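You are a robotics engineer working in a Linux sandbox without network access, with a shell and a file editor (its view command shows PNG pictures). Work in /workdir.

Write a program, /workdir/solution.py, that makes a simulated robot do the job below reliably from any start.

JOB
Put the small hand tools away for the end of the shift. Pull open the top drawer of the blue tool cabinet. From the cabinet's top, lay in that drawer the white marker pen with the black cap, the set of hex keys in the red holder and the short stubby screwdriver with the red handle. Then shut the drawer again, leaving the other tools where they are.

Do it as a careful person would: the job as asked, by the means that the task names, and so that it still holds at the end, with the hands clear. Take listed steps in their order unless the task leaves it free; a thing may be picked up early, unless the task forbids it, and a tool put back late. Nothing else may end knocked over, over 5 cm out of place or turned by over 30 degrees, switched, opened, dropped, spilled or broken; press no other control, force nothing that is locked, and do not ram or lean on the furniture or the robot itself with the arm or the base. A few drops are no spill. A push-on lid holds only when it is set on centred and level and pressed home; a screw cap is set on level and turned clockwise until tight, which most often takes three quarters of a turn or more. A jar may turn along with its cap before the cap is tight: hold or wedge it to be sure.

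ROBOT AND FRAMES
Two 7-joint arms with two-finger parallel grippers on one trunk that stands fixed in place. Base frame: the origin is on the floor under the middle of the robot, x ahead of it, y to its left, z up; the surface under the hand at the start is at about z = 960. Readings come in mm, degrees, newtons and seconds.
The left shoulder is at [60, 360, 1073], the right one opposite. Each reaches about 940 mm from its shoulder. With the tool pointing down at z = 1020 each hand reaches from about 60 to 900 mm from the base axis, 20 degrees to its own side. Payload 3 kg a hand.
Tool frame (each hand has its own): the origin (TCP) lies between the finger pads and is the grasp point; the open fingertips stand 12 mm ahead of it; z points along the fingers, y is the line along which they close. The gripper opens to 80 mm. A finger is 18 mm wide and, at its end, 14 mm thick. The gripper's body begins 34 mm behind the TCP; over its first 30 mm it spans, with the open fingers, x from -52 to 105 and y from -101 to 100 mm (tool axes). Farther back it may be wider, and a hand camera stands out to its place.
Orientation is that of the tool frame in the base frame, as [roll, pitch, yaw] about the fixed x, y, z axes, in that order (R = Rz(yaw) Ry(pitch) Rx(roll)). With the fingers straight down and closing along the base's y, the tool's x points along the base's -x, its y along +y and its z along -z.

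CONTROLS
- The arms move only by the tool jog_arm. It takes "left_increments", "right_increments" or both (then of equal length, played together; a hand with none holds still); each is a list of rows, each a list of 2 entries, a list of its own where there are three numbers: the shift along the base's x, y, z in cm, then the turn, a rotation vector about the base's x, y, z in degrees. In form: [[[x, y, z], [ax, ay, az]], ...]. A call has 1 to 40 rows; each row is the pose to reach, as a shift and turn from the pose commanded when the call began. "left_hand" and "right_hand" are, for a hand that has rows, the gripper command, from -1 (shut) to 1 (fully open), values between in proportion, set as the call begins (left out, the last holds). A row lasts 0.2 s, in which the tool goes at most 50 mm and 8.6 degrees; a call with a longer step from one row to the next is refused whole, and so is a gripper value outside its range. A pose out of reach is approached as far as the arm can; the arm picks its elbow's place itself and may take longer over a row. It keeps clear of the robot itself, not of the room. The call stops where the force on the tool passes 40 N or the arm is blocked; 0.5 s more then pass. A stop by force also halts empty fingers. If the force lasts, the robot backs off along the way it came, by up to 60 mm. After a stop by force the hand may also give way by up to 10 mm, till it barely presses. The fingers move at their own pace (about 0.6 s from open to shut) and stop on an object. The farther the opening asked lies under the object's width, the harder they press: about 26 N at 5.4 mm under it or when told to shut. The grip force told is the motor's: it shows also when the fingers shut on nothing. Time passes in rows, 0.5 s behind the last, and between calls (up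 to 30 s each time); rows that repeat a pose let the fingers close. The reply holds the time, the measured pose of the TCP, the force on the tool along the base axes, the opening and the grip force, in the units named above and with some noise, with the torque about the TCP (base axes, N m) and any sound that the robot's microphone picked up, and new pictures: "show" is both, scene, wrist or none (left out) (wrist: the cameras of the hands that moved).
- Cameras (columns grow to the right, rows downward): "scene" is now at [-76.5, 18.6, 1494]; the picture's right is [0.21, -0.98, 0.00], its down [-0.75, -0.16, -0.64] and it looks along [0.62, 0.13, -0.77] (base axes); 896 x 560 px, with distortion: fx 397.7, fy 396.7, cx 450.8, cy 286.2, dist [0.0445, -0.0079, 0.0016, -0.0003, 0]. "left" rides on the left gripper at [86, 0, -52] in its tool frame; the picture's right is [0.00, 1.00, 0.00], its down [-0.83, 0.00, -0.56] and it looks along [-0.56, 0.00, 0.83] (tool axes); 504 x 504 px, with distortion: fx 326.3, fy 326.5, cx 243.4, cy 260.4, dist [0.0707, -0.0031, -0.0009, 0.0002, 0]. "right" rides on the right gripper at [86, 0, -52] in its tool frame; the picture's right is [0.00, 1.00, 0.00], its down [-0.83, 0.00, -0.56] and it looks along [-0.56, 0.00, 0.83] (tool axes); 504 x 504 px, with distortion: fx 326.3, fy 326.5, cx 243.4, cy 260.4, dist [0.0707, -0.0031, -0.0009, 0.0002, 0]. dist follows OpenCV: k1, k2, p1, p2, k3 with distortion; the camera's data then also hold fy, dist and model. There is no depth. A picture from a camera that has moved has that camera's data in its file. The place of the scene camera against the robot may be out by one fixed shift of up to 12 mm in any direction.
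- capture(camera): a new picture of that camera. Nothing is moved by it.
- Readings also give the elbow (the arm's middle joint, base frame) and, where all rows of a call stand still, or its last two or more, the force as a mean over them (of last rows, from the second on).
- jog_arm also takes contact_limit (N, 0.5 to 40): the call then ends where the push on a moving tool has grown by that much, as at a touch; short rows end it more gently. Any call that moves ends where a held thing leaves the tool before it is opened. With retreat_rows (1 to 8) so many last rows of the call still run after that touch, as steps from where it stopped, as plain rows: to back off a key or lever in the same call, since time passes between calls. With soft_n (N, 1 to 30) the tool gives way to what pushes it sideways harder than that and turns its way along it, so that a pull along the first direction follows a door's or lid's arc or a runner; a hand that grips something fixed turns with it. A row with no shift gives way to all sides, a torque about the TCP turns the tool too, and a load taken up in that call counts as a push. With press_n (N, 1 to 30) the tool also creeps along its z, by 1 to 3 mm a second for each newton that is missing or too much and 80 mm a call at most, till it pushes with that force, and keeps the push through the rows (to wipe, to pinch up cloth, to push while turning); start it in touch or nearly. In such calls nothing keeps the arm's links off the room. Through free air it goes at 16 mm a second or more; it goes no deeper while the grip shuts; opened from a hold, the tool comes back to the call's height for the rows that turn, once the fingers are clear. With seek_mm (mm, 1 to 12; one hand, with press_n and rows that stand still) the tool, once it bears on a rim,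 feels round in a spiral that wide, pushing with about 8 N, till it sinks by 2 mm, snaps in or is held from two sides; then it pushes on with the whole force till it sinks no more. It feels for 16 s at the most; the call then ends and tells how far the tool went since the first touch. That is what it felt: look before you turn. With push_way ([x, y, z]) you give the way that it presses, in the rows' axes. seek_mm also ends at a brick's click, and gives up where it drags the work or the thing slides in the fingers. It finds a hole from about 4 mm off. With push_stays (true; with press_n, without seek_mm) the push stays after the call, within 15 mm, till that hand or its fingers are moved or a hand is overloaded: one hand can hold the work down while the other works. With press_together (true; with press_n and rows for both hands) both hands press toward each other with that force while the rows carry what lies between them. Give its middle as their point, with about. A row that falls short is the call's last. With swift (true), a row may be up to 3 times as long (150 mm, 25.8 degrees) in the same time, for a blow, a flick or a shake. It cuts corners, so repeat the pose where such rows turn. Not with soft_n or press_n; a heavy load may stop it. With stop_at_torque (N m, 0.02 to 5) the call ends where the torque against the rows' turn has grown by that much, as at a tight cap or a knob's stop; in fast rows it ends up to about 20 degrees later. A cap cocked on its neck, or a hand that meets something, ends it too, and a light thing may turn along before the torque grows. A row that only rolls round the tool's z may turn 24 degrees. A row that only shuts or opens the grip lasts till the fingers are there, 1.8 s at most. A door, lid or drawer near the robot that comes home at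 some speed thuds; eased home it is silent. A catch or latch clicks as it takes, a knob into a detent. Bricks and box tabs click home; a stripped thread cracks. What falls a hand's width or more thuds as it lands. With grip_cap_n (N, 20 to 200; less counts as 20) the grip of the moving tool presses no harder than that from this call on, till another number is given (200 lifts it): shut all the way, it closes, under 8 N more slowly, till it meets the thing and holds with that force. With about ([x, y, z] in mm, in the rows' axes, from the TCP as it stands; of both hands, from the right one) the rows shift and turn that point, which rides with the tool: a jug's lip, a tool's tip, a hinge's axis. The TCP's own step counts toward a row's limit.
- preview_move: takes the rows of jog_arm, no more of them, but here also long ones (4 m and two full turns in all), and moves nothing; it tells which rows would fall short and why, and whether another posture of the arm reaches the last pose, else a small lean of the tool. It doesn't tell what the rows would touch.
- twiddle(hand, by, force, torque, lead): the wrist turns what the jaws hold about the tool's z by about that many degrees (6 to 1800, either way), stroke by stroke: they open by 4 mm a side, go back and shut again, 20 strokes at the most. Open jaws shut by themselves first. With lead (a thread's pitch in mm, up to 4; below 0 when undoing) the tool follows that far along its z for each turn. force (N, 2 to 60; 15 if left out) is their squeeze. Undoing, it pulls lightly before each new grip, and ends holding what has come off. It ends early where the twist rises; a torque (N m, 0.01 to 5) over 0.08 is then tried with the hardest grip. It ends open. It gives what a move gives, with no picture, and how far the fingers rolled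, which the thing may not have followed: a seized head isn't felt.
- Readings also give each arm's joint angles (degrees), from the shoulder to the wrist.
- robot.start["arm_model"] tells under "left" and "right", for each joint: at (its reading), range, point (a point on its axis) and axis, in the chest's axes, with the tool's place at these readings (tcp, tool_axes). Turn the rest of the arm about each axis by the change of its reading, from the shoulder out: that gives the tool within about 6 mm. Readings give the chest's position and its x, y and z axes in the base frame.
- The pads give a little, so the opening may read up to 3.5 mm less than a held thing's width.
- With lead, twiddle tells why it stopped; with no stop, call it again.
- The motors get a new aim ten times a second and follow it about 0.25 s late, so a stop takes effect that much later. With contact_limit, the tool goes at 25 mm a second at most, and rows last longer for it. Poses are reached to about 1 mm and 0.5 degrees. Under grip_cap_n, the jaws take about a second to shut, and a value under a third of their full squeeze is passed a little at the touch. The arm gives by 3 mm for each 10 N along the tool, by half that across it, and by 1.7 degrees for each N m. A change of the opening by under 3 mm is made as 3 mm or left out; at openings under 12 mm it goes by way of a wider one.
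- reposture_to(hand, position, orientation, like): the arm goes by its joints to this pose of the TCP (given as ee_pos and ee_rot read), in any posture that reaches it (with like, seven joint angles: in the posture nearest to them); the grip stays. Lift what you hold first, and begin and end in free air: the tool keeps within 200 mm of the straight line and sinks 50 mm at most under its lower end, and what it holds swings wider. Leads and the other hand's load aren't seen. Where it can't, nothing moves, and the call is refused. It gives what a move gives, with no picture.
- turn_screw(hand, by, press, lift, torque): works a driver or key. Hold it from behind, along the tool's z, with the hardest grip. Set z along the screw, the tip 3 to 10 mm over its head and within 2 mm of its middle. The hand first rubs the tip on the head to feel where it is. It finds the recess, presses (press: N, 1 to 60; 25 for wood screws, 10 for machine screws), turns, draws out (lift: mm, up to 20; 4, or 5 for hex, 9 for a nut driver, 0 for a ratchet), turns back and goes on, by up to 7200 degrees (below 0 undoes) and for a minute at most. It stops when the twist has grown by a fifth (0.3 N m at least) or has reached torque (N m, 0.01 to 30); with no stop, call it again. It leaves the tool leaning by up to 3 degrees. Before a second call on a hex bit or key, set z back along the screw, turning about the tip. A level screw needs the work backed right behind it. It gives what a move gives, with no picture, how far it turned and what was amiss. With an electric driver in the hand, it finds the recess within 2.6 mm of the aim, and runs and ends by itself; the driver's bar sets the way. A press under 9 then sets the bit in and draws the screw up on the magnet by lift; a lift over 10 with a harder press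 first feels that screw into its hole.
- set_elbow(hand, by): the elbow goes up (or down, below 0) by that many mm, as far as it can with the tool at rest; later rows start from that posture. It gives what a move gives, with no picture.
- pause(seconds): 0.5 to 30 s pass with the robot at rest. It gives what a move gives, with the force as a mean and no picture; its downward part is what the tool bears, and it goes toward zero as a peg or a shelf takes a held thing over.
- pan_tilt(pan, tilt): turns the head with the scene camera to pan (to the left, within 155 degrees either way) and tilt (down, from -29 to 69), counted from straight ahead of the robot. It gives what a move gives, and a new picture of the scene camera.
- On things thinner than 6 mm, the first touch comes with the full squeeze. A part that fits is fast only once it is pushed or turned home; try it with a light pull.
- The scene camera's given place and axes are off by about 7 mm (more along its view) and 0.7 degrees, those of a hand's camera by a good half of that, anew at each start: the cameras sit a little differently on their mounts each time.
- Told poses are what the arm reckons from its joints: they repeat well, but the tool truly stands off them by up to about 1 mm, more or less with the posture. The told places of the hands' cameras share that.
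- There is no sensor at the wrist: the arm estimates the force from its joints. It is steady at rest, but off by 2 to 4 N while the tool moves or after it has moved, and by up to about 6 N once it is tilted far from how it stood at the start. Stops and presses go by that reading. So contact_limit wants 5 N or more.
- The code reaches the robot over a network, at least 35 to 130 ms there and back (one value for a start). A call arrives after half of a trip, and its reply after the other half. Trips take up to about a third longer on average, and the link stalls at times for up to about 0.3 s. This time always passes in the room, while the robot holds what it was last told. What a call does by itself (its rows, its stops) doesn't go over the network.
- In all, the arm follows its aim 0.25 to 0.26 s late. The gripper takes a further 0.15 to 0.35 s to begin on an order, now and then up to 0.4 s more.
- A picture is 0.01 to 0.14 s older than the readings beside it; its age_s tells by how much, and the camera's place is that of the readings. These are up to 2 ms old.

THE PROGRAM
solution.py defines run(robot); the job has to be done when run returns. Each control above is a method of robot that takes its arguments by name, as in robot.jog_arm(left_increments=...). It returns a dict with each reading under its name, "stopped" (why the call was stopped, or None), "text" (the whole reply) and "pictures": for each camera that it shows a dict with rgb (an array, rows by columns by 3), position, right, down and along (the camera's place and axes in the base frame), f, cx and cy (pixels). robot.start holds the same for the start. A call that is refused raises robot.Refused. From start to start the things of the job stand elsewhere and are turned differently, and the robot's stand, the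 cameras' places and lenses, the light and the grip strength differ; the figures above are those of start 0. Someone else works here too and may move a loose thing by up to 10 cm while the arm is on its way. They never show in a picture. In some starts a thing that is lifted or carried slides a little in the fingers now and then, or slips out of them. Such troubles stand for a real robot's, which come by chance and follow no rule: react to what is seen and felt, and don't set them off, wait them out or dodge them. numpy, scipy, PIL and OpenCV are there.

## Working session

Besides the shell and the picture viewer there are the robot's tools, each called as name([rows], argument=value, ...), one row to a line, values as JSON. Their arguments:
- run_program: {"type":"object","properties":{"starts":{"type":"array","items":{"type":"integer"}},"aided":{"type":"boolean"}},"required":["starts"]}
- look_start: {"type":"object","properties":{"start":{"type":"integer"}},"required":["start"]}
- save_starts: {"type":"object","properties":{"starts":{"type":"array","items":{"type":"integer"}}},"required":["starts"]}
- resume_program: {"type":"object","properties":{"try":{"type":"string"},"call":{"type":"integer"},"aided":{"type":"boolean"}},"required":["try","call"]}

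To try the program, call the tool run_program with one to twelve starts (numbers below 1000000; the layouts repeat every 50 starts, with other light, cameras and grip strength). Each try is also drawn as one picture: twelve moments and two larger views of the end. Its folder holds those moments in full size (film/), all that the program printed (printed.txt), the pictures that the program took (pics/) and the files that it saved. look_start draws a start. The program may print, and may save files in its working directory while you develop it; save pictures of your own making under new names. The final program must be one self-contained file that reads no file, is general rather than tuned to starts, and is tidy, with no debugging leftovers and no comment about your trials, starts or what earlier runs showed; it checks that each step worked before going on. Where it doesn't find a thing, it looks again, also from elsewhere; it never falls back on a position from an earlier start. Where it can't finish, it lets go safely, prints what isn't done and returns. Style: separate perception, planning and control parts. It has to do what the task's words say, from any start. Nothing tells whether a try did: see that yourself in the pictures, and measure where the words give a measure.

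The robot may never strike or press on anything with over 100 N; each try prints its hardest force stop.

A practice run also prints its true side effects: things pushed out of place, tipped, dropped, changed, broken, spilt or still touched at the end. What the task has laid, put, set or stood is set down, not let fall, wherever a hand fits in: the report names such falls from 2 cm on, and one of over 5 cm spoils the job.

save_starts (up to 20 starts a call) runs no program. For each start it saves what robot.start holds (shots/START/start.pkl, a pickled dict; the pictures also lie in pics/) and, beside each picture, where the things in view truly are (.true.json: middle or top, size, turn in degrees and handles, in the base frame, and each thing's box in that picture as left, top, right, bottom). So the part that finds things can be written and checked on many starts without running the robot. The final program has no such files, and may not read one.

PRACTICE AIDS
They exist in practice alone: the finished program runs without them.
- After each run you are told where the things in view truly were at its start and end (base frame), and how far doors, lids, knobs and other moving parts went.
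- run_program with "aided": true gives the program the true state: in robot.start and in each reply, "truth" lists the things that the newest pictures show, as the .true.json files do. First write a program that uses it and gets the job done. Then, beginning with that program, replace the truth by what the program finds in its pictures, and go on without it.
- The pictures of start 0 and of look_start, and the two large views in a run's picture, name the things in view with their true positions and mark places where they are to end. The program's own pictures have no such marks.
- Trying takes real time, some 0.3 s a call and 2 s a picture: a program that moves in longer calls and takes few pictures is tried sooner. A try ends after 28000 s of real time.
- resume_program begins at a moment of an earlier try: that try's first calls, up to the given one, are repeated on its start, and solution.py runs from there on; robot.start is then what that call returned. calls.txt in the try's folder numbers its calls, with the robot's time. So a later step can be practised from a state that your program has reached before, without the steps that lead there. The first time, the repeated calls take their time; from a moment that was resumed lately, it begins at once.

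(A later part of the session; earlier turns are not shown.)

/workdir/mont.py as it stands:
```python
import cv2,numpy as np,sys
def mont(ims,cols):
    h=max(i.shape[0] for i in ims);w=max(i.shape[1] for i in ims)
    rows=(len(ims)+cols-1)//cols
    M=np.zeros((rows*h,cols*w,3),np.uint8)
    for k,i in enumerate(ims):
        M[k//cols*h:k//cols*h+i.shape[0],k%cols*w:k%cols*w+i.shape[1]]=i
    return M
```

View /workdir/v/a.png

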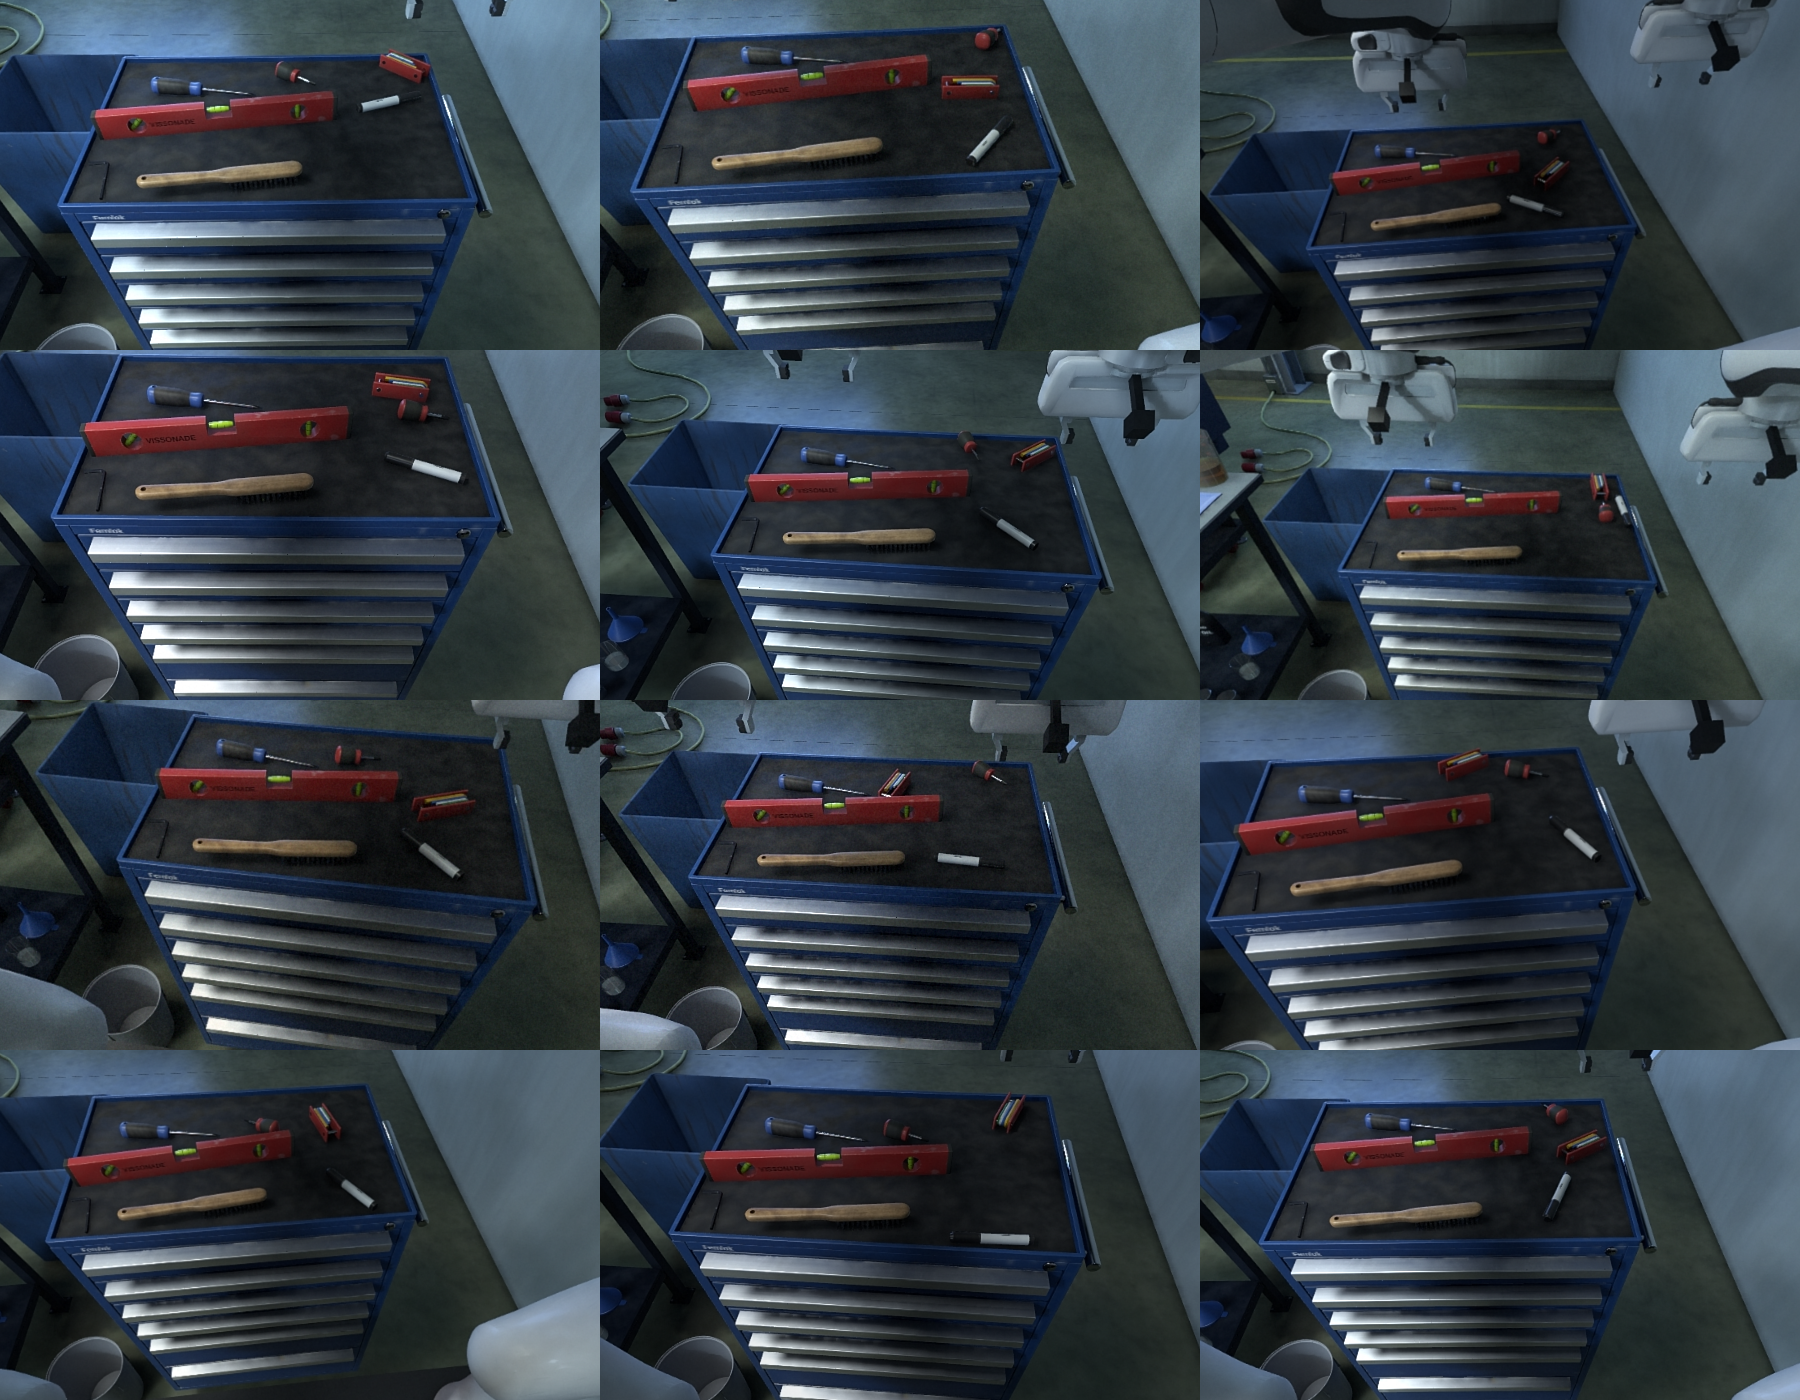

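View /workdir/v/b.png

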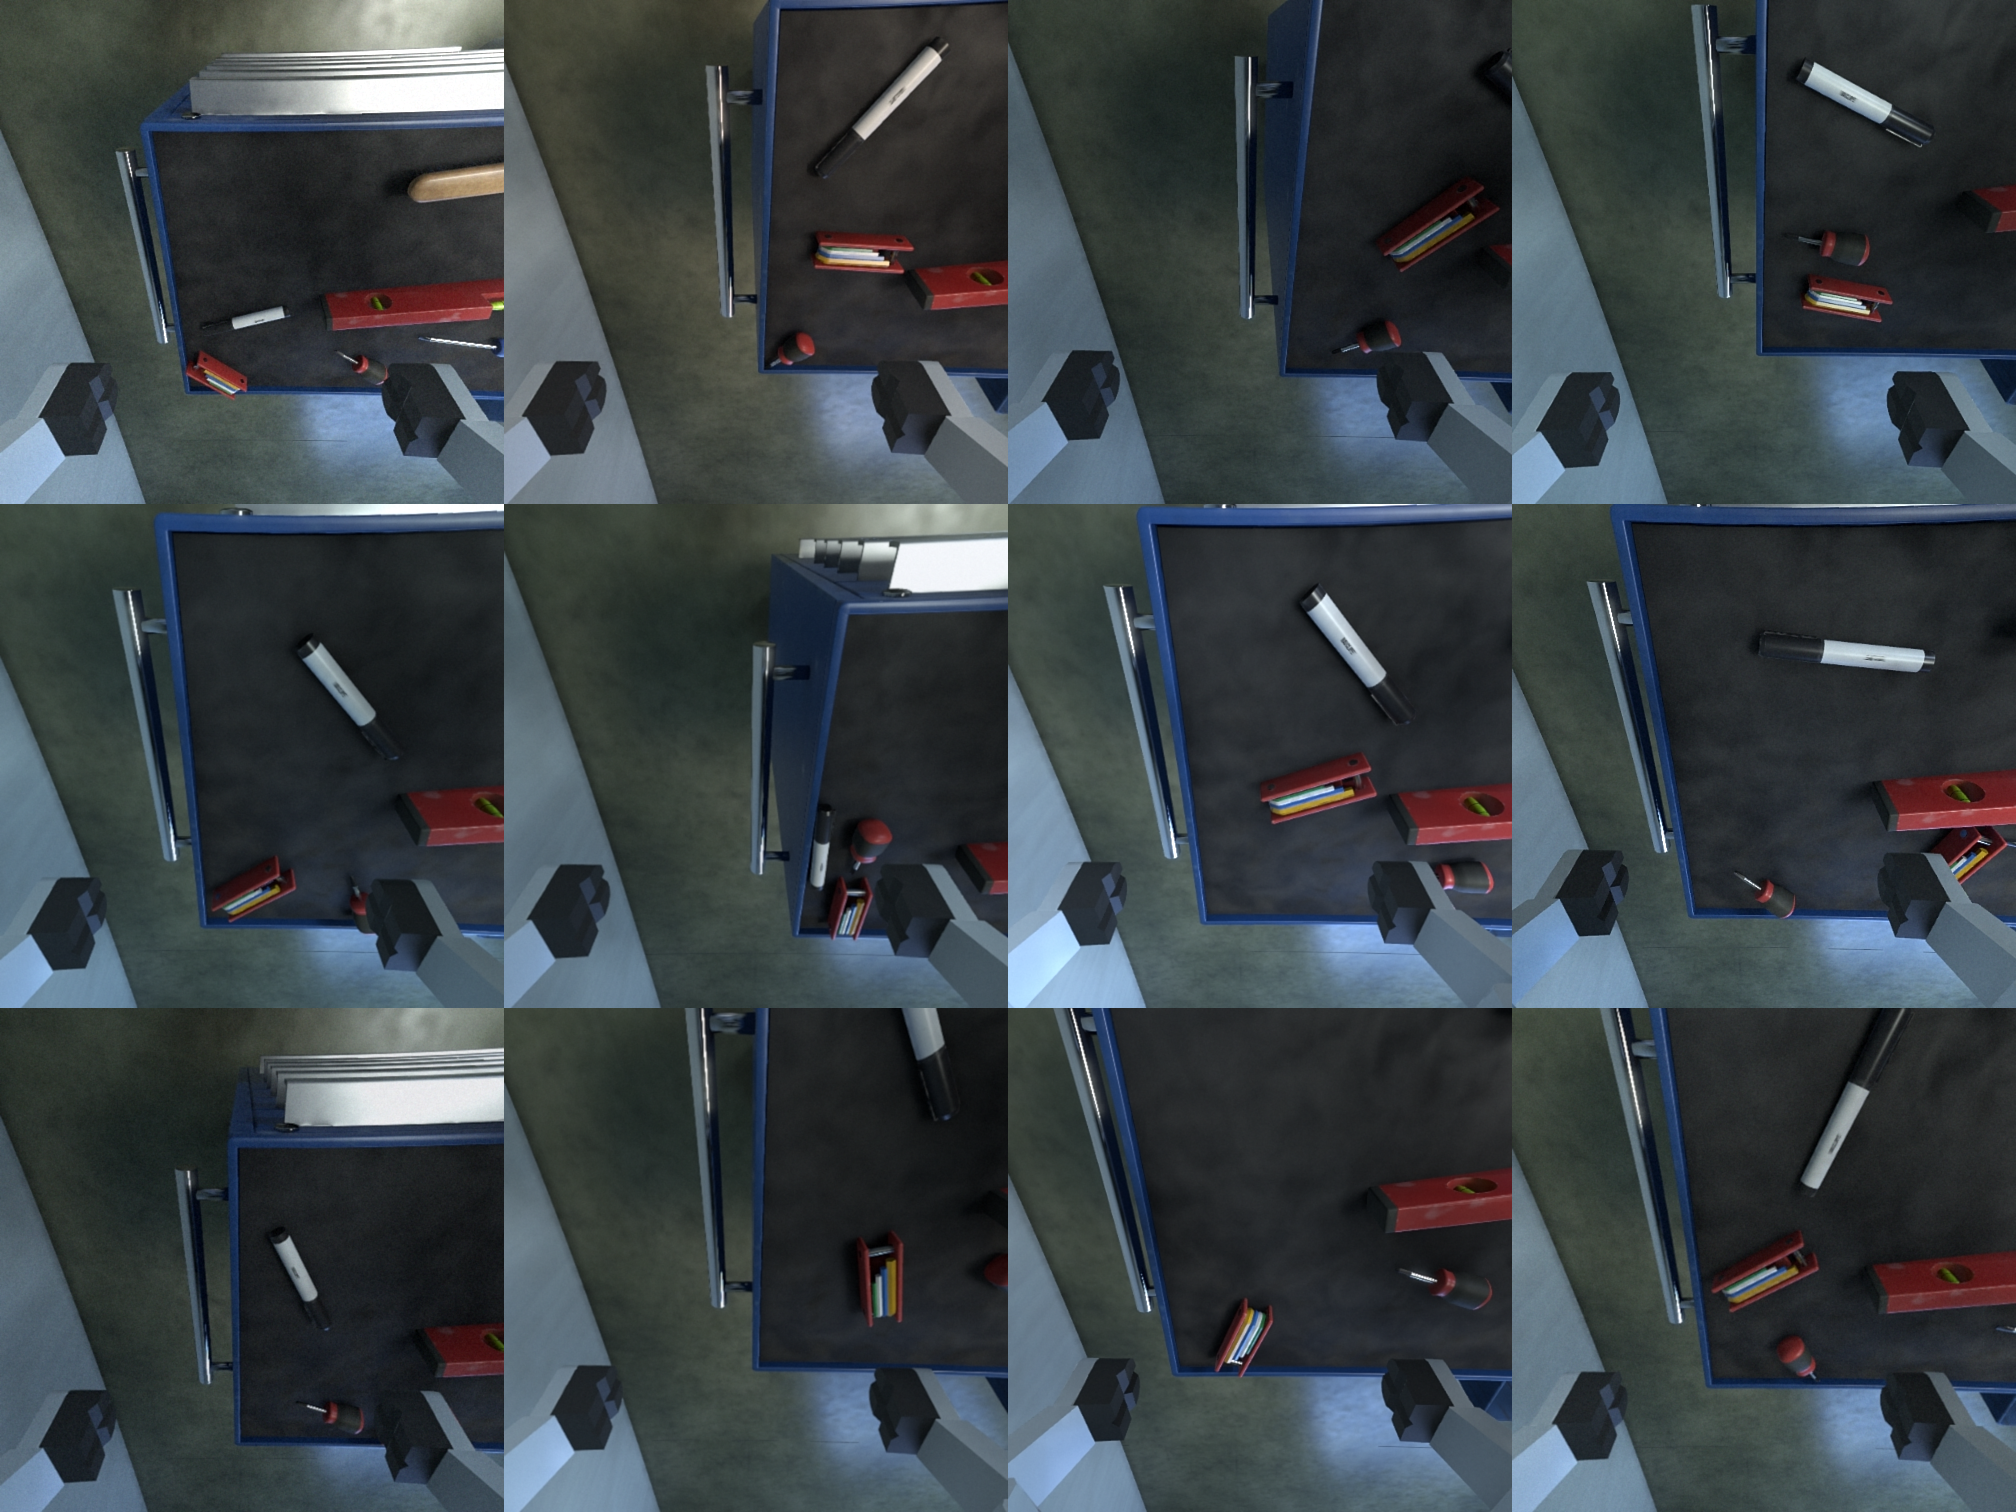

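```bash
cd /workdir; cat > camu.py <<'E'
import numpy as np,cv2,json,pickle
class Cam:
    def __init__(s,p):
        s.rgb=p.get('rgb'); s.pos=np.array(p['position'],float)
        s.R=np.array([p['right'],p['down'],p['along']],float)
        s.K=np.array([[p['f'],0,p['cx']],[0,p.get('fy',p['f']),p['cy']],[0,0,1.]]); s.d=np.array(p.get('dist',[0]*5),float)
    def ray(s,uv):
        n=cv2.undistortPoints(np.array(uv,float).reshape(-1,1,2),s.K,s.d).reshape(-1,2)
        return np.c_[n,np.ones(len(n))]@s.R
    def on(s,uv,val,ax=2):
        r=s.ray(uv); return s.pos+r*((val-s.pos[ax])/r[:,ax])[:,None]
    def proj(s,P):
        q=(np.array(P,float).reshape(-1,3)-s.pos)@s.R.T
        return cv2.projectPoints(q,np.zeros(3),np.zeros(3),s.K,s.d)[0].reshape(-1,2)
def load(f):
    p=json.load(open(f[:-4]+'.json')); p['rgb']=cv2.imread(f)[...,::-1].copy(); return Cam(p)
def tri(obs):
    A=np.zeros((3,3));b=np.zeros(3)
    for c,uv in obs:
        r=c.ray([uv])[0];r/=np.linalg.norm(r);M=np.eye(3)-np.outer(r,r);A+=M;b+=M@c.pos
    P=np.linalg.solve(A,b);return P,[np.round(c.proj(P)[0]-uv,1) for c,uv in obs]
E
python3 -c "
from camu import *
np.set_printoptions(suppress=True,precision=0)
c=load('shots/0/pics/000_scene.png')
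print('wall',c.on([(690,110),(830,470)],0))
print('plate',c.on([(330,422),(730,508)],740))
print('top',c.on([(346,233),(722,286),(682,142),(410,115)],970))
print('handle',c.on([(369,250),(683,297),(364,268),(680,318)],920))
c=load('shots/0/pics/000_right.png')
print('top',c.on([(138,29),(191,379),(149,41)],970))
"

```

```text
wall [[ 3182. -1119.     0.]
 [  602. -1168.     0.]]
plate [[ 157.  303.  740.]
 [ 164. -401.  740.]]
top [[ 435.  332.  970.]
 [ 443. -337.  970.]
 [ 901. -339.  970.]
 [ 898.  335.  970.]]
handle [[ 447.  299.  920.]
 [ 450. -299.  920.]
 [ 398.  292.  920.]
 [ 400. -287.  920.]]
top [[ 434. -342.  970.]
 [ 893. -341.  970.]
 [ 442. -334.  970.]]
```

```bash
cd /workdir; cat > lib_motion.py <<'E'
import numpy as np
from scipy.spatial.transform import Rotation as Rot
DOWN=np.array([[-1.,0,0],[0,1,0],[0,0,-1]])
def rz(d): return Rot.from_euler('z',d,degrees=True).as_matrix()
def ry(d): return Rot.from_euler('y',d,degrees=True).as_matrix()
def rx(d): return Rot.from_euler('x',d,degrees=True).as_matrix()
class Arm:
    def __init__(s,robot,side):
        s.robot=robot;s.side=side;s.last=robot.start
    @property
    def pos(s): return np.array(s.last[s.side+'_ee_pos'])
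    @property
    def R(s): return Rot.from_euler('xyz',s.last[s.side+'_ee_rot'],degrees=True).as_matrix()
    def rows(s,p,R,step=40,ang=7):
        d=np.array(p,float)-s.pos; w=Rot.from_matrix((s.R if R is None else R)@s.R.T).as_rotvec(degrees=True)
        n=int(max(1,np.ceil(np.linalg.norm(d)/step),np.ceil(np.linalg.norm(w)/ang)))
        return [[list(d*k/n/10),list(w*k/n)] for k in range(1,n+1)]
    def go(s,p,R=None,grip=None,step=40,hold=0,**kw):
        rows=s.rows(p,R,step); rows+=rows[-1:]*hold
        kw[s.side+'_increments']=rows
        if grip is not None: kw[s.side+'_hand']=grip
        s.last=s.robot.jog_arm(**kw); s.rep(); return s.last
    def rep(s):
        r=s.last;k=s.side
        print(r['clock'],k,r[k+'_ee_pos'],r[k+'_ee_rot'],'F',r[k+'_force'],'w',r[k+'_grip_width'],r[k+'_finger_force'],'q',r[k+'_joint angles'],'STOP' if r['stopped'] else '',r['stopped'] or '')
E
cat > e1.py <<'E'
def run(robot):
    A=Arm(robot,'right')
    r=robot.pan_tilt(pan=0,tilt=69); print(r['text'])
    A.go([330,-200,1150],DOWN,show='wrist'); print(A.last['text'])
    A.go([330,-440,1100],rz(60)@DOWN)
    A.go([350,-430,960],rz(75)@ry(-25)@DOWN,show='both')
    A.go([380,-400,900],rz(90)@ry(-50)@DOWN,show='both')
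    print(robot.preview_move(right_increments=[[[0,0,20],[0,0,0]],[[60,0,20],[0,0,0]]]))
    print(robot.capture(camera='right').keys())
E
cat lib_motion.py e1.py > solution.py
```

```text
(no output)
```

run_program(starts=[0], aided=true)

```text
start 0: the program ran to its end; ended at 9 s after 7 calls; force stops 0; side effects: none; picture: runs/004_start0/film.png
truly, at the start (base frame, mm): top tool cabinet drawer middle [571.0, 0.0, 872.0], slid to 0.0 (shut 0.0, open 375.0); marker pen middle [495.0, -148.0, 969.0], turned 73.0 degrees; hex key set middle [769.0, -87.0, 974.0], turned -72.0 degrees; stubby screwdriver middle [635.0, -200.0, 976.0], turned -95.0 degrees; wire brush middle [488.0, 76.0, 980.0], turned -83.0 degrees; spirit level middle [646.0, 99.0, 986.0], turned -83.0 degrees; hex key middle [509.0, 298.0, 962.0], turned 7.0 degrees; flat screwdriver middle [755.0, 143.0, 975.0], turned -95.0 degrees; second tool cabinet drawer middle [571.0, 0.0, 779.0], slid to 0.0 (shut 0.0, open 375.0)
truly, at the end (base frame, mm): top tool cabinet drawer middle [571.0, 0.0, 872.0], slid to 0.0 (shut 0.0, open 375.0); marker pen middle [495.0, -148.0, 969.0], turned 73.0 degrees; hex key set middle [769.0, -87.0, 974.0], turned -72.0 degrees; stubby screwdriver middle [635.0, -200.0, 976.0], turned -95.0 degrees; wire brush middle [488.0, 76.0, 980.0], turned -83.0 degrees; spirit level middle [646.0, 99.0, 986.0], turned -83.0 degrees; hex key middle [509.0, 298.0, 962.0], turned 7.0 degrees; flat screwdriver middle [755.0, 143.0, 975.0], turned -95.0 degrees; second tool cabinet drawer middle [571.0, 0.0, 779.0], slid to 0.0 (shut 0.0, open 375.0)
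truly, parts that move: top tool cabinet drawer slides from 0 (shut) to 375 (open) mm: 0 at the start, 0 to 0 on the way, 0 at the end; second tool cabinet drawer slides from 0 (shut) to 375 (open) mm: 0 at the start, 0 to 0 on the way, 0 at the end
.0]
chest position: [-0.0, 0.2, 1072.9]
chest axes: [[1.0, -0.0001, 0.0001], [0.0001, 1.0, 0.0], [-0.0001, 0.0, 1.0]]
head pan, tilt: [-0.1, 68.8]
5.7 right [330.0, -439.8, 1100.6] [179.8, 0.3, -119.8] F [-0.1, -1.5, 1.0] w 79.9 0.1 q [14.5, -57.5, -25.0, 156.8, -21.0, 78.9, -55.5]  
7.3 right [349.7, -429.6, 960.1] [-179.8, 24.6, -105.2] F [0.0, -2.5, -0.6] w 79.9 0.1 q [22.0, -51.9, -58.1, 169.4, -23.0, 50.0, -80.7]  
8.9 right [380.8, -400.0, 899.9] [179.9, 50.0, -89.9] F [1.2, -3.3, 0.3] w 79.9 0.0 q [52.6, -53.9, -93.8, 158.5, -14.5, 50.1, -105.3]  
{'stopped': None, 'text': 'right hand would fall short: row 2 (row 2: the arm is stretched; short by 160.0 mm and 0.0 degrees; no clear posture reaches the last pose from here)', 'right hand would fall short': 'row 2 (row 2: the arm is stretched; short by 160.0 mm and 0.0 degrees; no clear posture reaches the last pose from here)', 'truth': [{'name': 'top tool cabinet drawer', 'centre': [571.0, 0.0, 872.0], 'handles': [[408.0, 0.0, 912.0]], 'moves': 'slides', 'axis': [-1.0, 0.0, 0.0], 'now': 0.0, 'shut_open': [0.0, 375.0]}, {'name': 'marker pen', 'centre': [495.0, -148.0, 969.0], 'size': [135.0, 20.0, 18.0], 'yaw': 73.0, 'tilt': 0, 'foot_top_z': [960.0, 978.0]}, {'name': 'hex key set', 'centre': [769.0, -87.0, 974.0], 'size': [105.0, 36.0, 28.0], 'yaw': -72.0, 'tilt': 0, 'foot_top_z': [960.0, 988.0]}, {'name': 'stubby screwdriver', 'centre': [635.0, -200.0, 976.0], 'size': [95.0, 36.0, 33.0], 'yaw': -95.0, 'tilt': 0, 'foot_top_z': [960.0, 993.0], 'handles': [[637.0, -174.0, 976.0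]]}, {'name': 'wire brush', 'centre': [488.0, 76.0, 980.0], 'size': [266.0, 30.0, 40.0], 'yaw': -83.0, 'tilt': 0, 'foot_top_z': [960.0, 1000.0], 'handles': [[478.0, 151.0, 993.0]]}, {'name': 'spirit level', 'centre': [646.0, 99.0, 986.0], 'size': [450.0, 22.0, 52.0], 'yaw': -83.0, 'tilt': 0, 'foot_top_z': [960.0, 1012.0]}, {'name': 'hex key', 'centre': [509.0, 298.0, 962.0], 'size': [95.0, 36.0, 5.0], 'yaw': 7.0, 'tilt': 0, 'foot_top_z': [960.0, 965.0], 'handles': [[501.0, 282.0, 962.0]]}, {'name': 'flat screwdriver', 'centre': [755.0, 143.0, 975.0], 'size': [214.0, 34.0, 31.0], 'yaw': -95.0, 'tilt': 0, 'foot_top_z': [960.0, 991.0], 'handles': [[760.0, 203.0, 975.0]]}, {'name': 'second tool cabinet drawer', 'centre': [571.0, 0.0, 779.0], 'handles': [[408.0, 0.0, 819.0]], 'moves': 'slides', 'axis': [-1.0, 0.0, 0.0], 'now': 0.0, 'shut_open': [0.0, 375.0]}], 'pictures': {}}
dict_keys(['stopped', 'text', 'taken', 'truth', 'pictures'])
```

```bash
cd /workdir; ls runs/004_start0 runs/004_start0/pics; cat runs/004_start0/calls.txt | cut -c1-200; head -c 2500 runs/004_start0/printed.txt; python3 -c "
from mont import *
import glob
f=sorted(glob.glob('runs/004_start0/pics/*.png'));print(f)
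ims=[cv2.imread(x) for x in f if 'right' in x and '000' not in x]
cv2.imwrite('v/b.png',mont(ims[:3],3))
"
```

```text
runs/004_start0:
calls.txt
film
film.png
pics
printed.txt
solution.py

runs/004_start0/pics:
000_left.json
000_left.png
000_right.json
000_right.png
000_scene.json
000_scene.png
001_scene.json
001_scene.png
002_right.json
002_right.png
004_right.json
004_right.png
004_scene.json
004_scene.png
005_right.json
005_right.png
005_scene.json
005_scene.png
007_right.json
007_right.png
1 1.3 s pan_tilt
2 3.2 s jog_arm
3 5.7 s jog_arm
4 7.3 s jog_arm
5 8.9 s jog_arm
6 8.9 s preview_move
7 9.0 s capture
clock: 1.3
left_ee_pos: [513.4, 135.5, 1198.9]
left_ee_rot: [-180.0, 0.0, -180.0]
left_force: [-0.1, -0.1, -0.1]
left_wrist_torque: [0.01, -0.01, 0.01]
left_grip_width: 79.9
left_finger_force: 0.0
left_joint angles: [20.5, -10.2, 5.3, 111.2, 1.0, 79.0, 25.5]
left_elbow: [80.0, 344.0, 1398.9]
right_ee_pos: [521.1, -256.6, 1250.9]
right_ee_rot: [180.0, 0.0, -180.0]
right_force: [0.0, 0.0, 0.0]
right_wrist_torque: [0.01, 0.0, 0.0]
right_grip_width: 79.9
right_finger_force: 0.1
right_joint angles: [6.0, -15.5, 5.6, 109.0, 1.5, 86.4, 11.4]
right_elbow: [53.9, -351.7, 1398.9]
chest position: [0.1, 0.2, 1072.9]
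chest axes: [[1.0, 0.0, 0.0], [0.0, 1.0, 0.0], [0.0, 0.0, 1.0]]
head pan, tilt: [-0.1, 68.7]
3.2 right [329.9, -200.5, 1149.5] [180.0, 0.1, -180.0] F [-1.0, -0.7, 0.2] w 79.9 0.1 q [13.4, -46.9, 13.1, 147.0, 9.7, 79.2, 20.6]  
clock: 3.2
left_ee_pos: [513.3, 135.4, 1198.9]
left_ee_rot: [-180.0, 0.0, -180.0]
left_force: [-0.2, -1.7, 0.2]
left_wrist_torque: [0.15, -0.02, -0.03]
left_grip_width: 79.9
left_finger_force: 0.0
left_joint angles: [20.5, -10.2, 5.3, 111.2, 1.0, 79.0, 25.5]
left_elbow: [81.0, 343.9, 1398.9]
right_ee_pos: [329.9, -200.5, 1149.5]
right_ee_rot: [180.0, 0.1, -180.0]
right_force: [-1.0, -0.7, 0.2]
right_wrist_torque: [0.2, -0.18, -0.02]
right_grip_width: 79.9
right_finger_force: 0.1
right_joint angles: [13.4, -46.9, 13.1, 147.0, 9.7, 79.2, 20.6]
right_elbow: [-114.8, -383.1, 1348.0]
right joints allow a turn about the tool's z of: [150.0, -300.0]
chest position: [-0.0, 0.2, 1072.9]
chest axes: [[1.0, -0.0001, 0.0001], [0.0001, 1.0, 0.0], [-0.0001, 0.0, 1.0]]
head pan, tilt: [-0.1, 68.8]
5.7 right [330.0, -439.8, 1100.6] [179.8, 0.3, -119.8] F [-0.1, -1.5, 1.0] w 79.9 0.1 q [14.5, -57.5, -25.0, 156.8, -21.0, 78.9, -55.5]  
7.3 right [349.7, -429.6, 960.1] [-179.8, 24.6, -105.2] F [0.0, -2.5, -0.6] w 79.9 0.1 q [22.0, -51.9, -58.1, 169.4, -23.0, 50.0, -80.7]  
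8.9 right [380.8, -400.0, 899.9] [179.9, 50.0, -89.9] F [1.2, -3.3, 0.3] w 79.9 0.0 q [52.6, -53.9, -93.8, 158.5, -14.5, 50.1, -105.3]  
{'stopped': None, 'text': 'right hand would fall short: row 2 (row 2: the arm is stretched; short by 160.0 mm and 0.0 degrees; no clear posture reaches the last pose from here)', 'right hand would fall short': 'row 2 (row 2: the arm is stretched; short by 160.0 mm and 0.0 degrees; no clear posture reaches the last pose from here)', 'truth': [{'name': 'top tool cabinet drawer', 'centre': [571.0, 0.0, 872.0], 'handles': [[408.0, 0.0, 912.0]], 'moves':['runs/004_start0/pics/000_left.png', 'runs/004_start0/pics/000_right.png', 'runs/004_start0/pics/000_scene.png', 'runs/004_start0/pics/001_scene.png', 'runs/004_start0/pics/002_right.png', 'runs/004_start0/pics/004_right.png', 'runs/004_start0/pics/004_scene.png', 'runs/004_start0/pics/005_right.png', 'runs/004_start0/pics/005_scene.png', 'runs/004_start0/pics/007_right.png']
```

View /workdir/v/b.png

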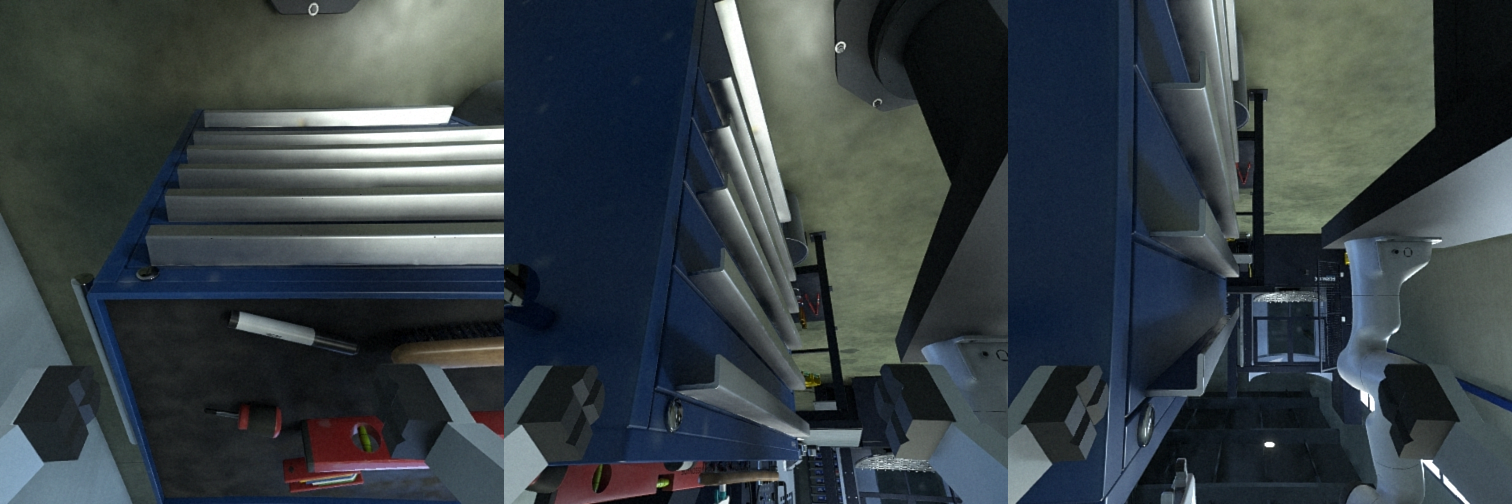

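```bash
cd /workdir; cat > zoom.py <<'E'
import cv2,numpy as np
def zoom(f,x0,y0,x1,y1,k=5,gain=1.5,tick=10):
    im=cv2.imread(f) if isinstance(f,str) else f
    z=cv2.resize(im[y0:y1,x0:x1],None,fx=k,fy=k,interpolation=cv2.INTER_CUBIC)
    z=(255*(z/255.)**(1/gain)).astype(np.uint8)
    for x in range((x0//tick+1)*tick,x1,tick):
        X=int((x-x0+.5)*k);cv2.line(z,(X,0),(X,6),(0,255,255));cv2.putText(z,str(x),(X-12,18),0,.35,(0,255,255))
    for y in range((y0//tick+1)*tick,y1,tick):
        Y=int((y-y0+.5)*k);cv2.line(z,(0,Y),(6,Y),(0,255,255));cv2.putText(z,str(y),(8,Y+4),0,.35,(0,255,255))
    return z
E
python3 -c "
from zoom import *;from mont import *
d='runs/004_start0/pics/'
cv2.imwrite('v/b.png',mont([zoom(d+'004_right.png',140,320,260,440),zoom(d+'005_right.png',110,320,230,440),zoom(d+'005_right.png',110,170,230,290)],3))
"
```

```text
(no output)
```

View /workdir/v/b.png

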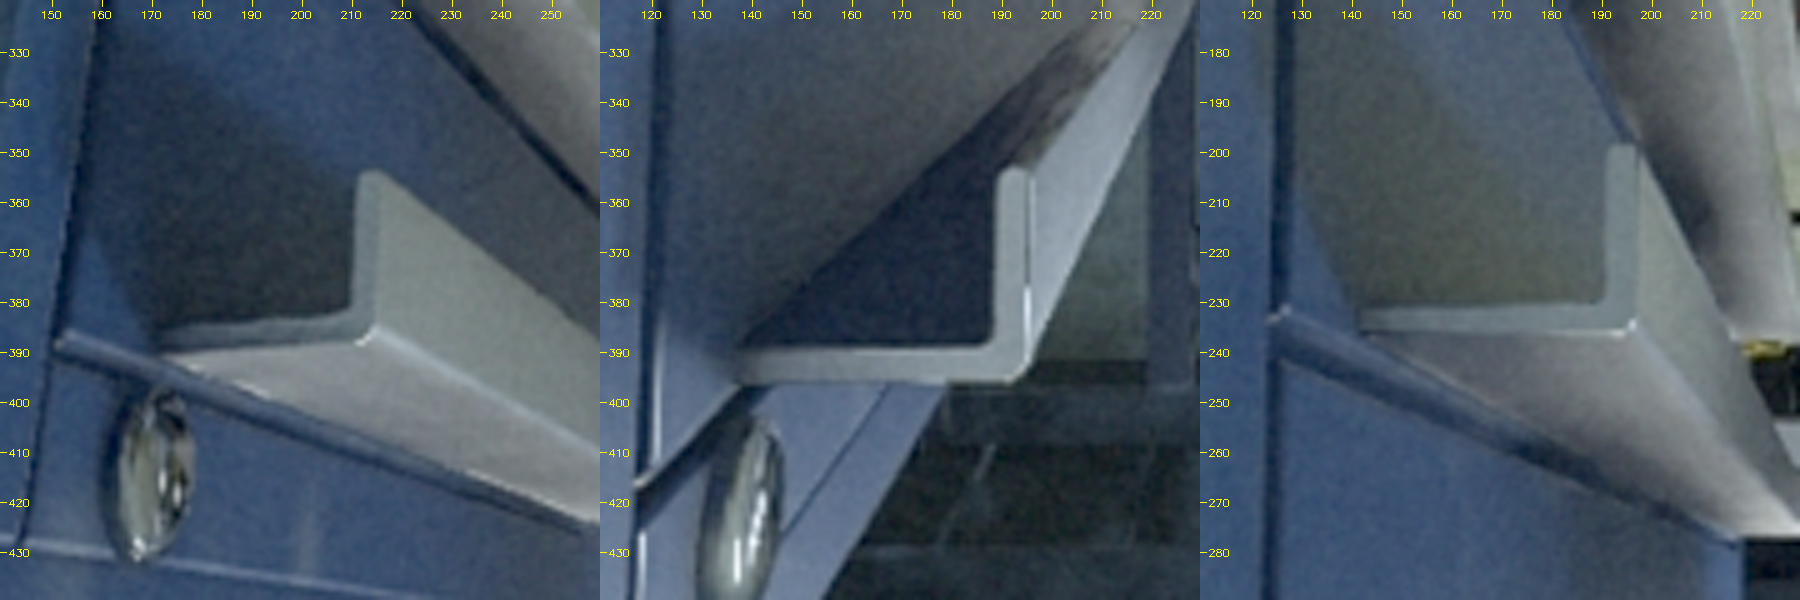

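View /workdir/runs/004_start0/pics/001_scene.png

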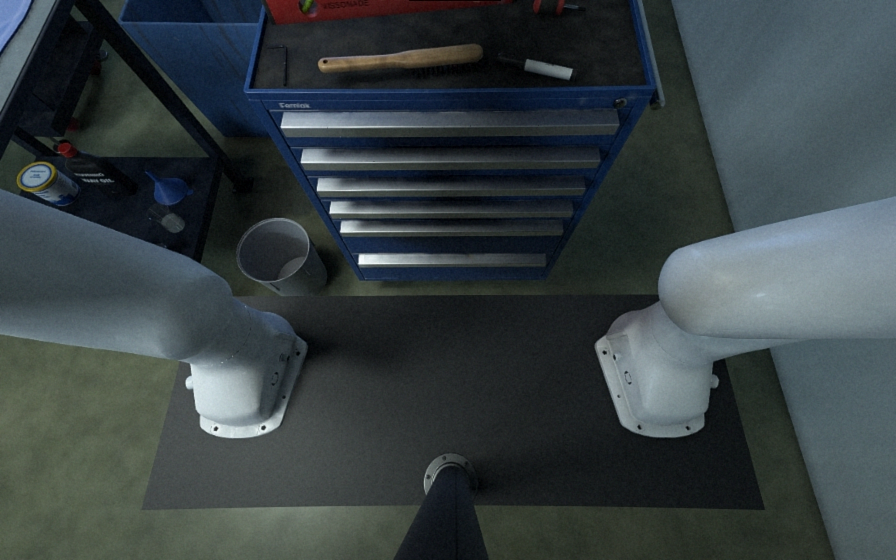

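```bash
cd /workdir; python3 -c "
from camu import *
np.set_printoptions(suppress=True,precision=1)
d='runs/004_start0/pics/'
a=load(d+'004_right.png');b=load(d+'005_right.png');c=load(d+'002_right.png')
print('lip tip',tri([(a,(213.5,353.5)),(b,(192,352.5))]))
print('outer corner',tri([(a,(215.5,388.5)),(b,(195.5,395.5))]))
print('root top',tri([(a,(171,390.5)),(b,(137,395.5))]))
print('root top3',tri([(a,(171,390.5)),(b,(137,395.5)),(c,(151,264))]))
print('outer corner3',tri([(a,(215.5,388.5)),(b,(195.5,395.5)),(c,(147,237))]))
print('drawer corner',tri([(a,(152,388)),(b,(117,416))]))
print(b.on([(192,352.5),(195.5,395.5),(137,395.5),(137,389),(188.5,389),(194,198),(197,236),(141,236)],-285,1))
s=load(d+'001_scene.png');print(s.on([(308,345),(445,470),(230,296),(144,509)],740))
"

```

```text
lip tip (array([ 411.1, -291.1,  902.6]), [array([-0.,  0.]), array([ 0.1, -0. ])])
outer corner (array([ 408.4, -290.7,  927.5]), [array([-0.2,  0.1]), array([ 0.3, -0.1])])
root top (array([ 443.1, -290.6,  927.1]), [array([-0.1,  0.1]), array([ 0.1, -0. ])])
root top3 (array([ 439.5, -296.1,  925.8]), [array([ 1.3, -3.5]), array([3.4, 0.5]), array([-0.4,  3.1])])
outer corner3 (array([ 406.4, -294.1,  926.6]), [array([ 0.9, -2.3]), array([2.9, 0.1]), array([-0.1,  2.7])])
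drawer corner (array([ 444.9, -315.4,  929.5]), [array([-0.5,  0.2]), array([ 0.7, -0.3])])
[[ 412.  -285.   903.7]
 [ 409.3 -285.   929.2]
 [ 444.9 -285.   928.8]
 [ 445.1 -285.   925. ]
 [ 413.7 -285.   925.4]
 [ 412.3 -285.   804.6]
 [ 410.1 -285.   829.8]
 [ 446.2 -285.   829.9]]
[[  66.5  263.7  740. ]
 [-143.7    9.6  740. ]
 [ 163.5  424.6  740. ]
 [-192.3  482.1  740. ]]
```

```bash
cd /workdir; cat > e2.py <<'E'
def frame(z,x):
    z=np.array(z,float);z/=np.linalg.norm(z);x=np.array(x,float);x-=z*(x@z);x/=np.linalg.norm(x)
    return np.array([x,np.cross(z,x),z]).T
def run(robot):
    A=Arm(robot,'right')
    T={t['name']:t for t in robot.start['truth']}
    hx,hy,hz=T['top tool cabinet drawer']['handles'][0]
    robot.pan_tilt(pan=0,tilt=60)
    psi=np.radians(15)
    R=frame([np.cos(psi),np.sin(psi),0],[0,1,0])
    A.go([300,-150,1100],DOWN)
    rows=A.rows([hx-70,-100,1000],R)
    print(robot.preview_move(right_increments=rows)['text'])
    A.go([hx-70,-100,1000],R,show='both')
    A.go([hx-50,-100,913],R,show='both',grip=0.4)
    A.go([hx+3,-100,913],R,show='both',contact_limit=8)
    A.go(A.pos,R,grip=-1,hold=4,show='both')
    p=A.pos
    for d in [3,6,10,20,40,80,120,160,200]:
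        A.go(p-[d,0,0],R,step=10,hold=2)
        print([t.get('now') for t in A.last['truth'] if 'top tool' in t['name']])
    A.go(A.pos,R,grip=0.4,hold=4,show='both')
    A.go(A.pos-[35,0,0],R,show='both')
    A.go(A.pos+[0,0,180],R,show='both')
    A.go([300,-100,1150],DOWN,show='both')
E
cat lib_motion.py e2.py > solution.py
```

```text
(no output)
```

run_program(starts=[0], aided=true)

```text
start 0: the program ran to its end; ended at 21 s after 20 calls; force stops 0; side effects: none; picture: runs/005_start0/film.png
truly, at the start (base frame, mm): top tool cabinet drawer middle [571.0, 0.0, 872.0], slid to 0.0 (shut 0.0, open 375.0); marker pen middle [495.0, -148.0, 969.0], turned 73.0 degrees; hex key set middle [769.0, -87.0, 974.0], turned -72.0 degrees; stubby screwdriver middle [635.0, -200.0, 976.0], turned -95.0 degrees; wire brush middle [488.0, 76.0, 980.0], turned -83.0 degrees; spirit level middle [646.0, 99.0, 986.0], turned -83.0 degrees; hex key middle [509.0, 298.0, 962.0], turned 7.0 degrees; flat screwdriver middle [755.0, 143.0, 975.0], turned -95.0 degrees; second tool cabinet drawer middle [571.0, 0.0, 779.0], slid to 0.0 (shut 0.0, open 375.0)
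truly, at the end (base frame, mm): top tool cabinet drawer middle [571.0, 0.0, 872.0], slid to 0.0 (shut 0.0, open 375.0); marker pen middle [495.0, -148.0, 969.0], turned 73.0 degrees; hex key set middle [769.0, -87.0, 974.0], turned -72.0 degrees; stubby screwdriver middle [635.0, -200.0, 976.0], turned -95.0 degrees; wire brush middle [488.0, 76.0, 980.0], turned -83.0 degrees; spirit level middle [646.0, 99.0, 986.0], turned -83.0 degrees; hex key middle [509.0, 298.0, 962.0], turned 7.0 degrees; flat screwdriver middle [755.0, 143.0, 975.0], turned -95.0 degrees; second tool cabinet drawer middle [571.0, 0.0, 779.0], slid to 0.0 (shut 0.0, open 375.0)
truly, parts that move: top tool cabinet drawer slides from 0 (shut) to 375 (open) mm: 0 at the start, 0 to 0 on the way, 0 at the end; second tool cabinet drawer slides from 0 (shut) to 375 (open) mm: 0 at the start, 0 to 0 on the way, 0 at the end
ear posture reaches the last pose from here; it does with the tool turned by [-4.0, 14.0, 0.0] degrees about the base axes)
5.7 right [317.6, -128.0, 1058.3] [142.9, 15.8, 149.3] F [-0.1, -2.8, -0.7] w 79.9 0.1 q [-10.8, -96.1, 60.8, 173.7, 90.1, 70.9, 17.5]  
7.0 right [317.7, -127.2, 1058.4] [143.0, 15.7, 149.3] F [0.1, -3.2, -1.0] w 56.0 0.1 q [-10.4, -95.0, 60.6, 173.6, 89.7, 69.9, 17.5]  
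7.8 right [320.3, -126.3, 1056.7] [142.3, 15.8, 148.6] F [-0.8, -3.3, -0.9] w 56.0 0.0 q [-8.8, -92.0, 60.9, 173.7, 89.9, 65.8, 17.7]  
9.2 right [320.8, -125.2, 1057.7] [141.6, 15.5, 148.0] F [-1.0, -3.5, -1.2] w 0.0 20.5 q [-8.0, -90.4, 60.5, 173.6, 89.8, 63.9, 18.2]  
10.0 right [321.8, -125.2, 1057.7] [140.9, 15.6, 147.3] F [-0.7, -3.6, -2.2] w 0.0 20.1 q [-6.8, -89.0, 60.6, 173.9, 90.0, 61.4, 18.5]  
[0.0]
10.8 right [322.4, -124.1, 1058.6] [140.9, 15.6, 147.3] F [-0.8, -3.5, -2.3] w 0.0 20.3 q [-6.7, -88.1, 60.3, 173.6, 89.7, 60.6, 18.4]  
[0.0]
11.5 right [322.4, -123.6, 1058.1] [140.2, 15.8, 146.6] F [0.2, -2.8, -2.3] w 0.0 20.4 q [-5.7, -87.4, 60.7, 173.8, 90.3, 58.8, 18.9]  
[0.0]
12.3 right [322.8, -123.4, 1059.0] [140.2, 15.7, 146.6] F [-0.1, -2.9, -2.2] w 0.0 20.8 q [-5.4, -86.8, 60.3, 173.7, 89.8, 58.2, 19.0]  
[0.0]
13.0 right [323.6, -122.4, 1059.2] [139.7, 15.5, 146.0] F [-0.1, -2.9, -2.6] w 0.0 20.6 q [-5.0, -85.8, 60.4, 173.7, 90.0, 56.8, 19.5]  
[0.0]
13.8 right [323.9, -121.9, 1059.0] [139.4, 15.9, 145.9] F [-0.1, -3.1, -2.4] w 0.0 20.3 q [-4.3, -85.2, 60.6, 173.7, 90.2, 55.5, 19.4]  
[0.0]
14.5 right [323.9, -121.8, 1058.9] [139.4, 15.9, 145.9] F [-0.1, -3.1, -2.4] w 0.0 19.8 q [-4.3, -85.2, 60.6, 173.7, 90.2, 55.5, 19.4]  
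[0.0]
15.3 right [323.5, -120.6, 1059.9] [139.0, 15.6, 145.3] F [0.1, -2.9, -2.9] w 0.0 20.7 q [-3.5, -84.3, 60.3, 173.7, 90.0, 54.1, 20.2]  
[0.0]
16.0 right [323.5, -119.5, 1061.0] [139.0, 15.6, 145.3] F [0.6, -2.8, -2.1] w 0.0 20.3 q [-3.6, -84.3, 60.3, 173.5, 89.8, 54.1, 20.4]  
[0.0]
17.3 right [323.8, -119.0, 1061.1] [138.2, 15.5, 144.6] F [-0.5, -3.1, -1.5] w 56.1 0.2 q [-2.0, -82.1, 59.9, 173.7, 89.8, 50.9, 20.8]  
18.1 right [324.7, -118.1, 1061.2] [137.5, 15.6, 143.9] F [-0.7, -2.1, -1.0] w 56.1 0.1 q [0.0, -78.8, 59.3, 173.7, 89.5, 46.3, 21.0]  
18.9 right [325.5, -117.2, 1069.0] [135.4, 15.7, 141.9] F [-0.8, -2.4, -1.1] w 56.1 0.1 q [1.2, -78.4, 58.9, 173.7, 89.7, 43.7, 22.5]  
21.1 right [300.0, -99.9, 1150.0] [-179.8, 0.0, -179.9] F [-0.2, -0.5, -0.6] w 56.1 0.1 q [-12.6, -55.8, 42.7, 139.4, 33.9, 88.2, 13.6]
```

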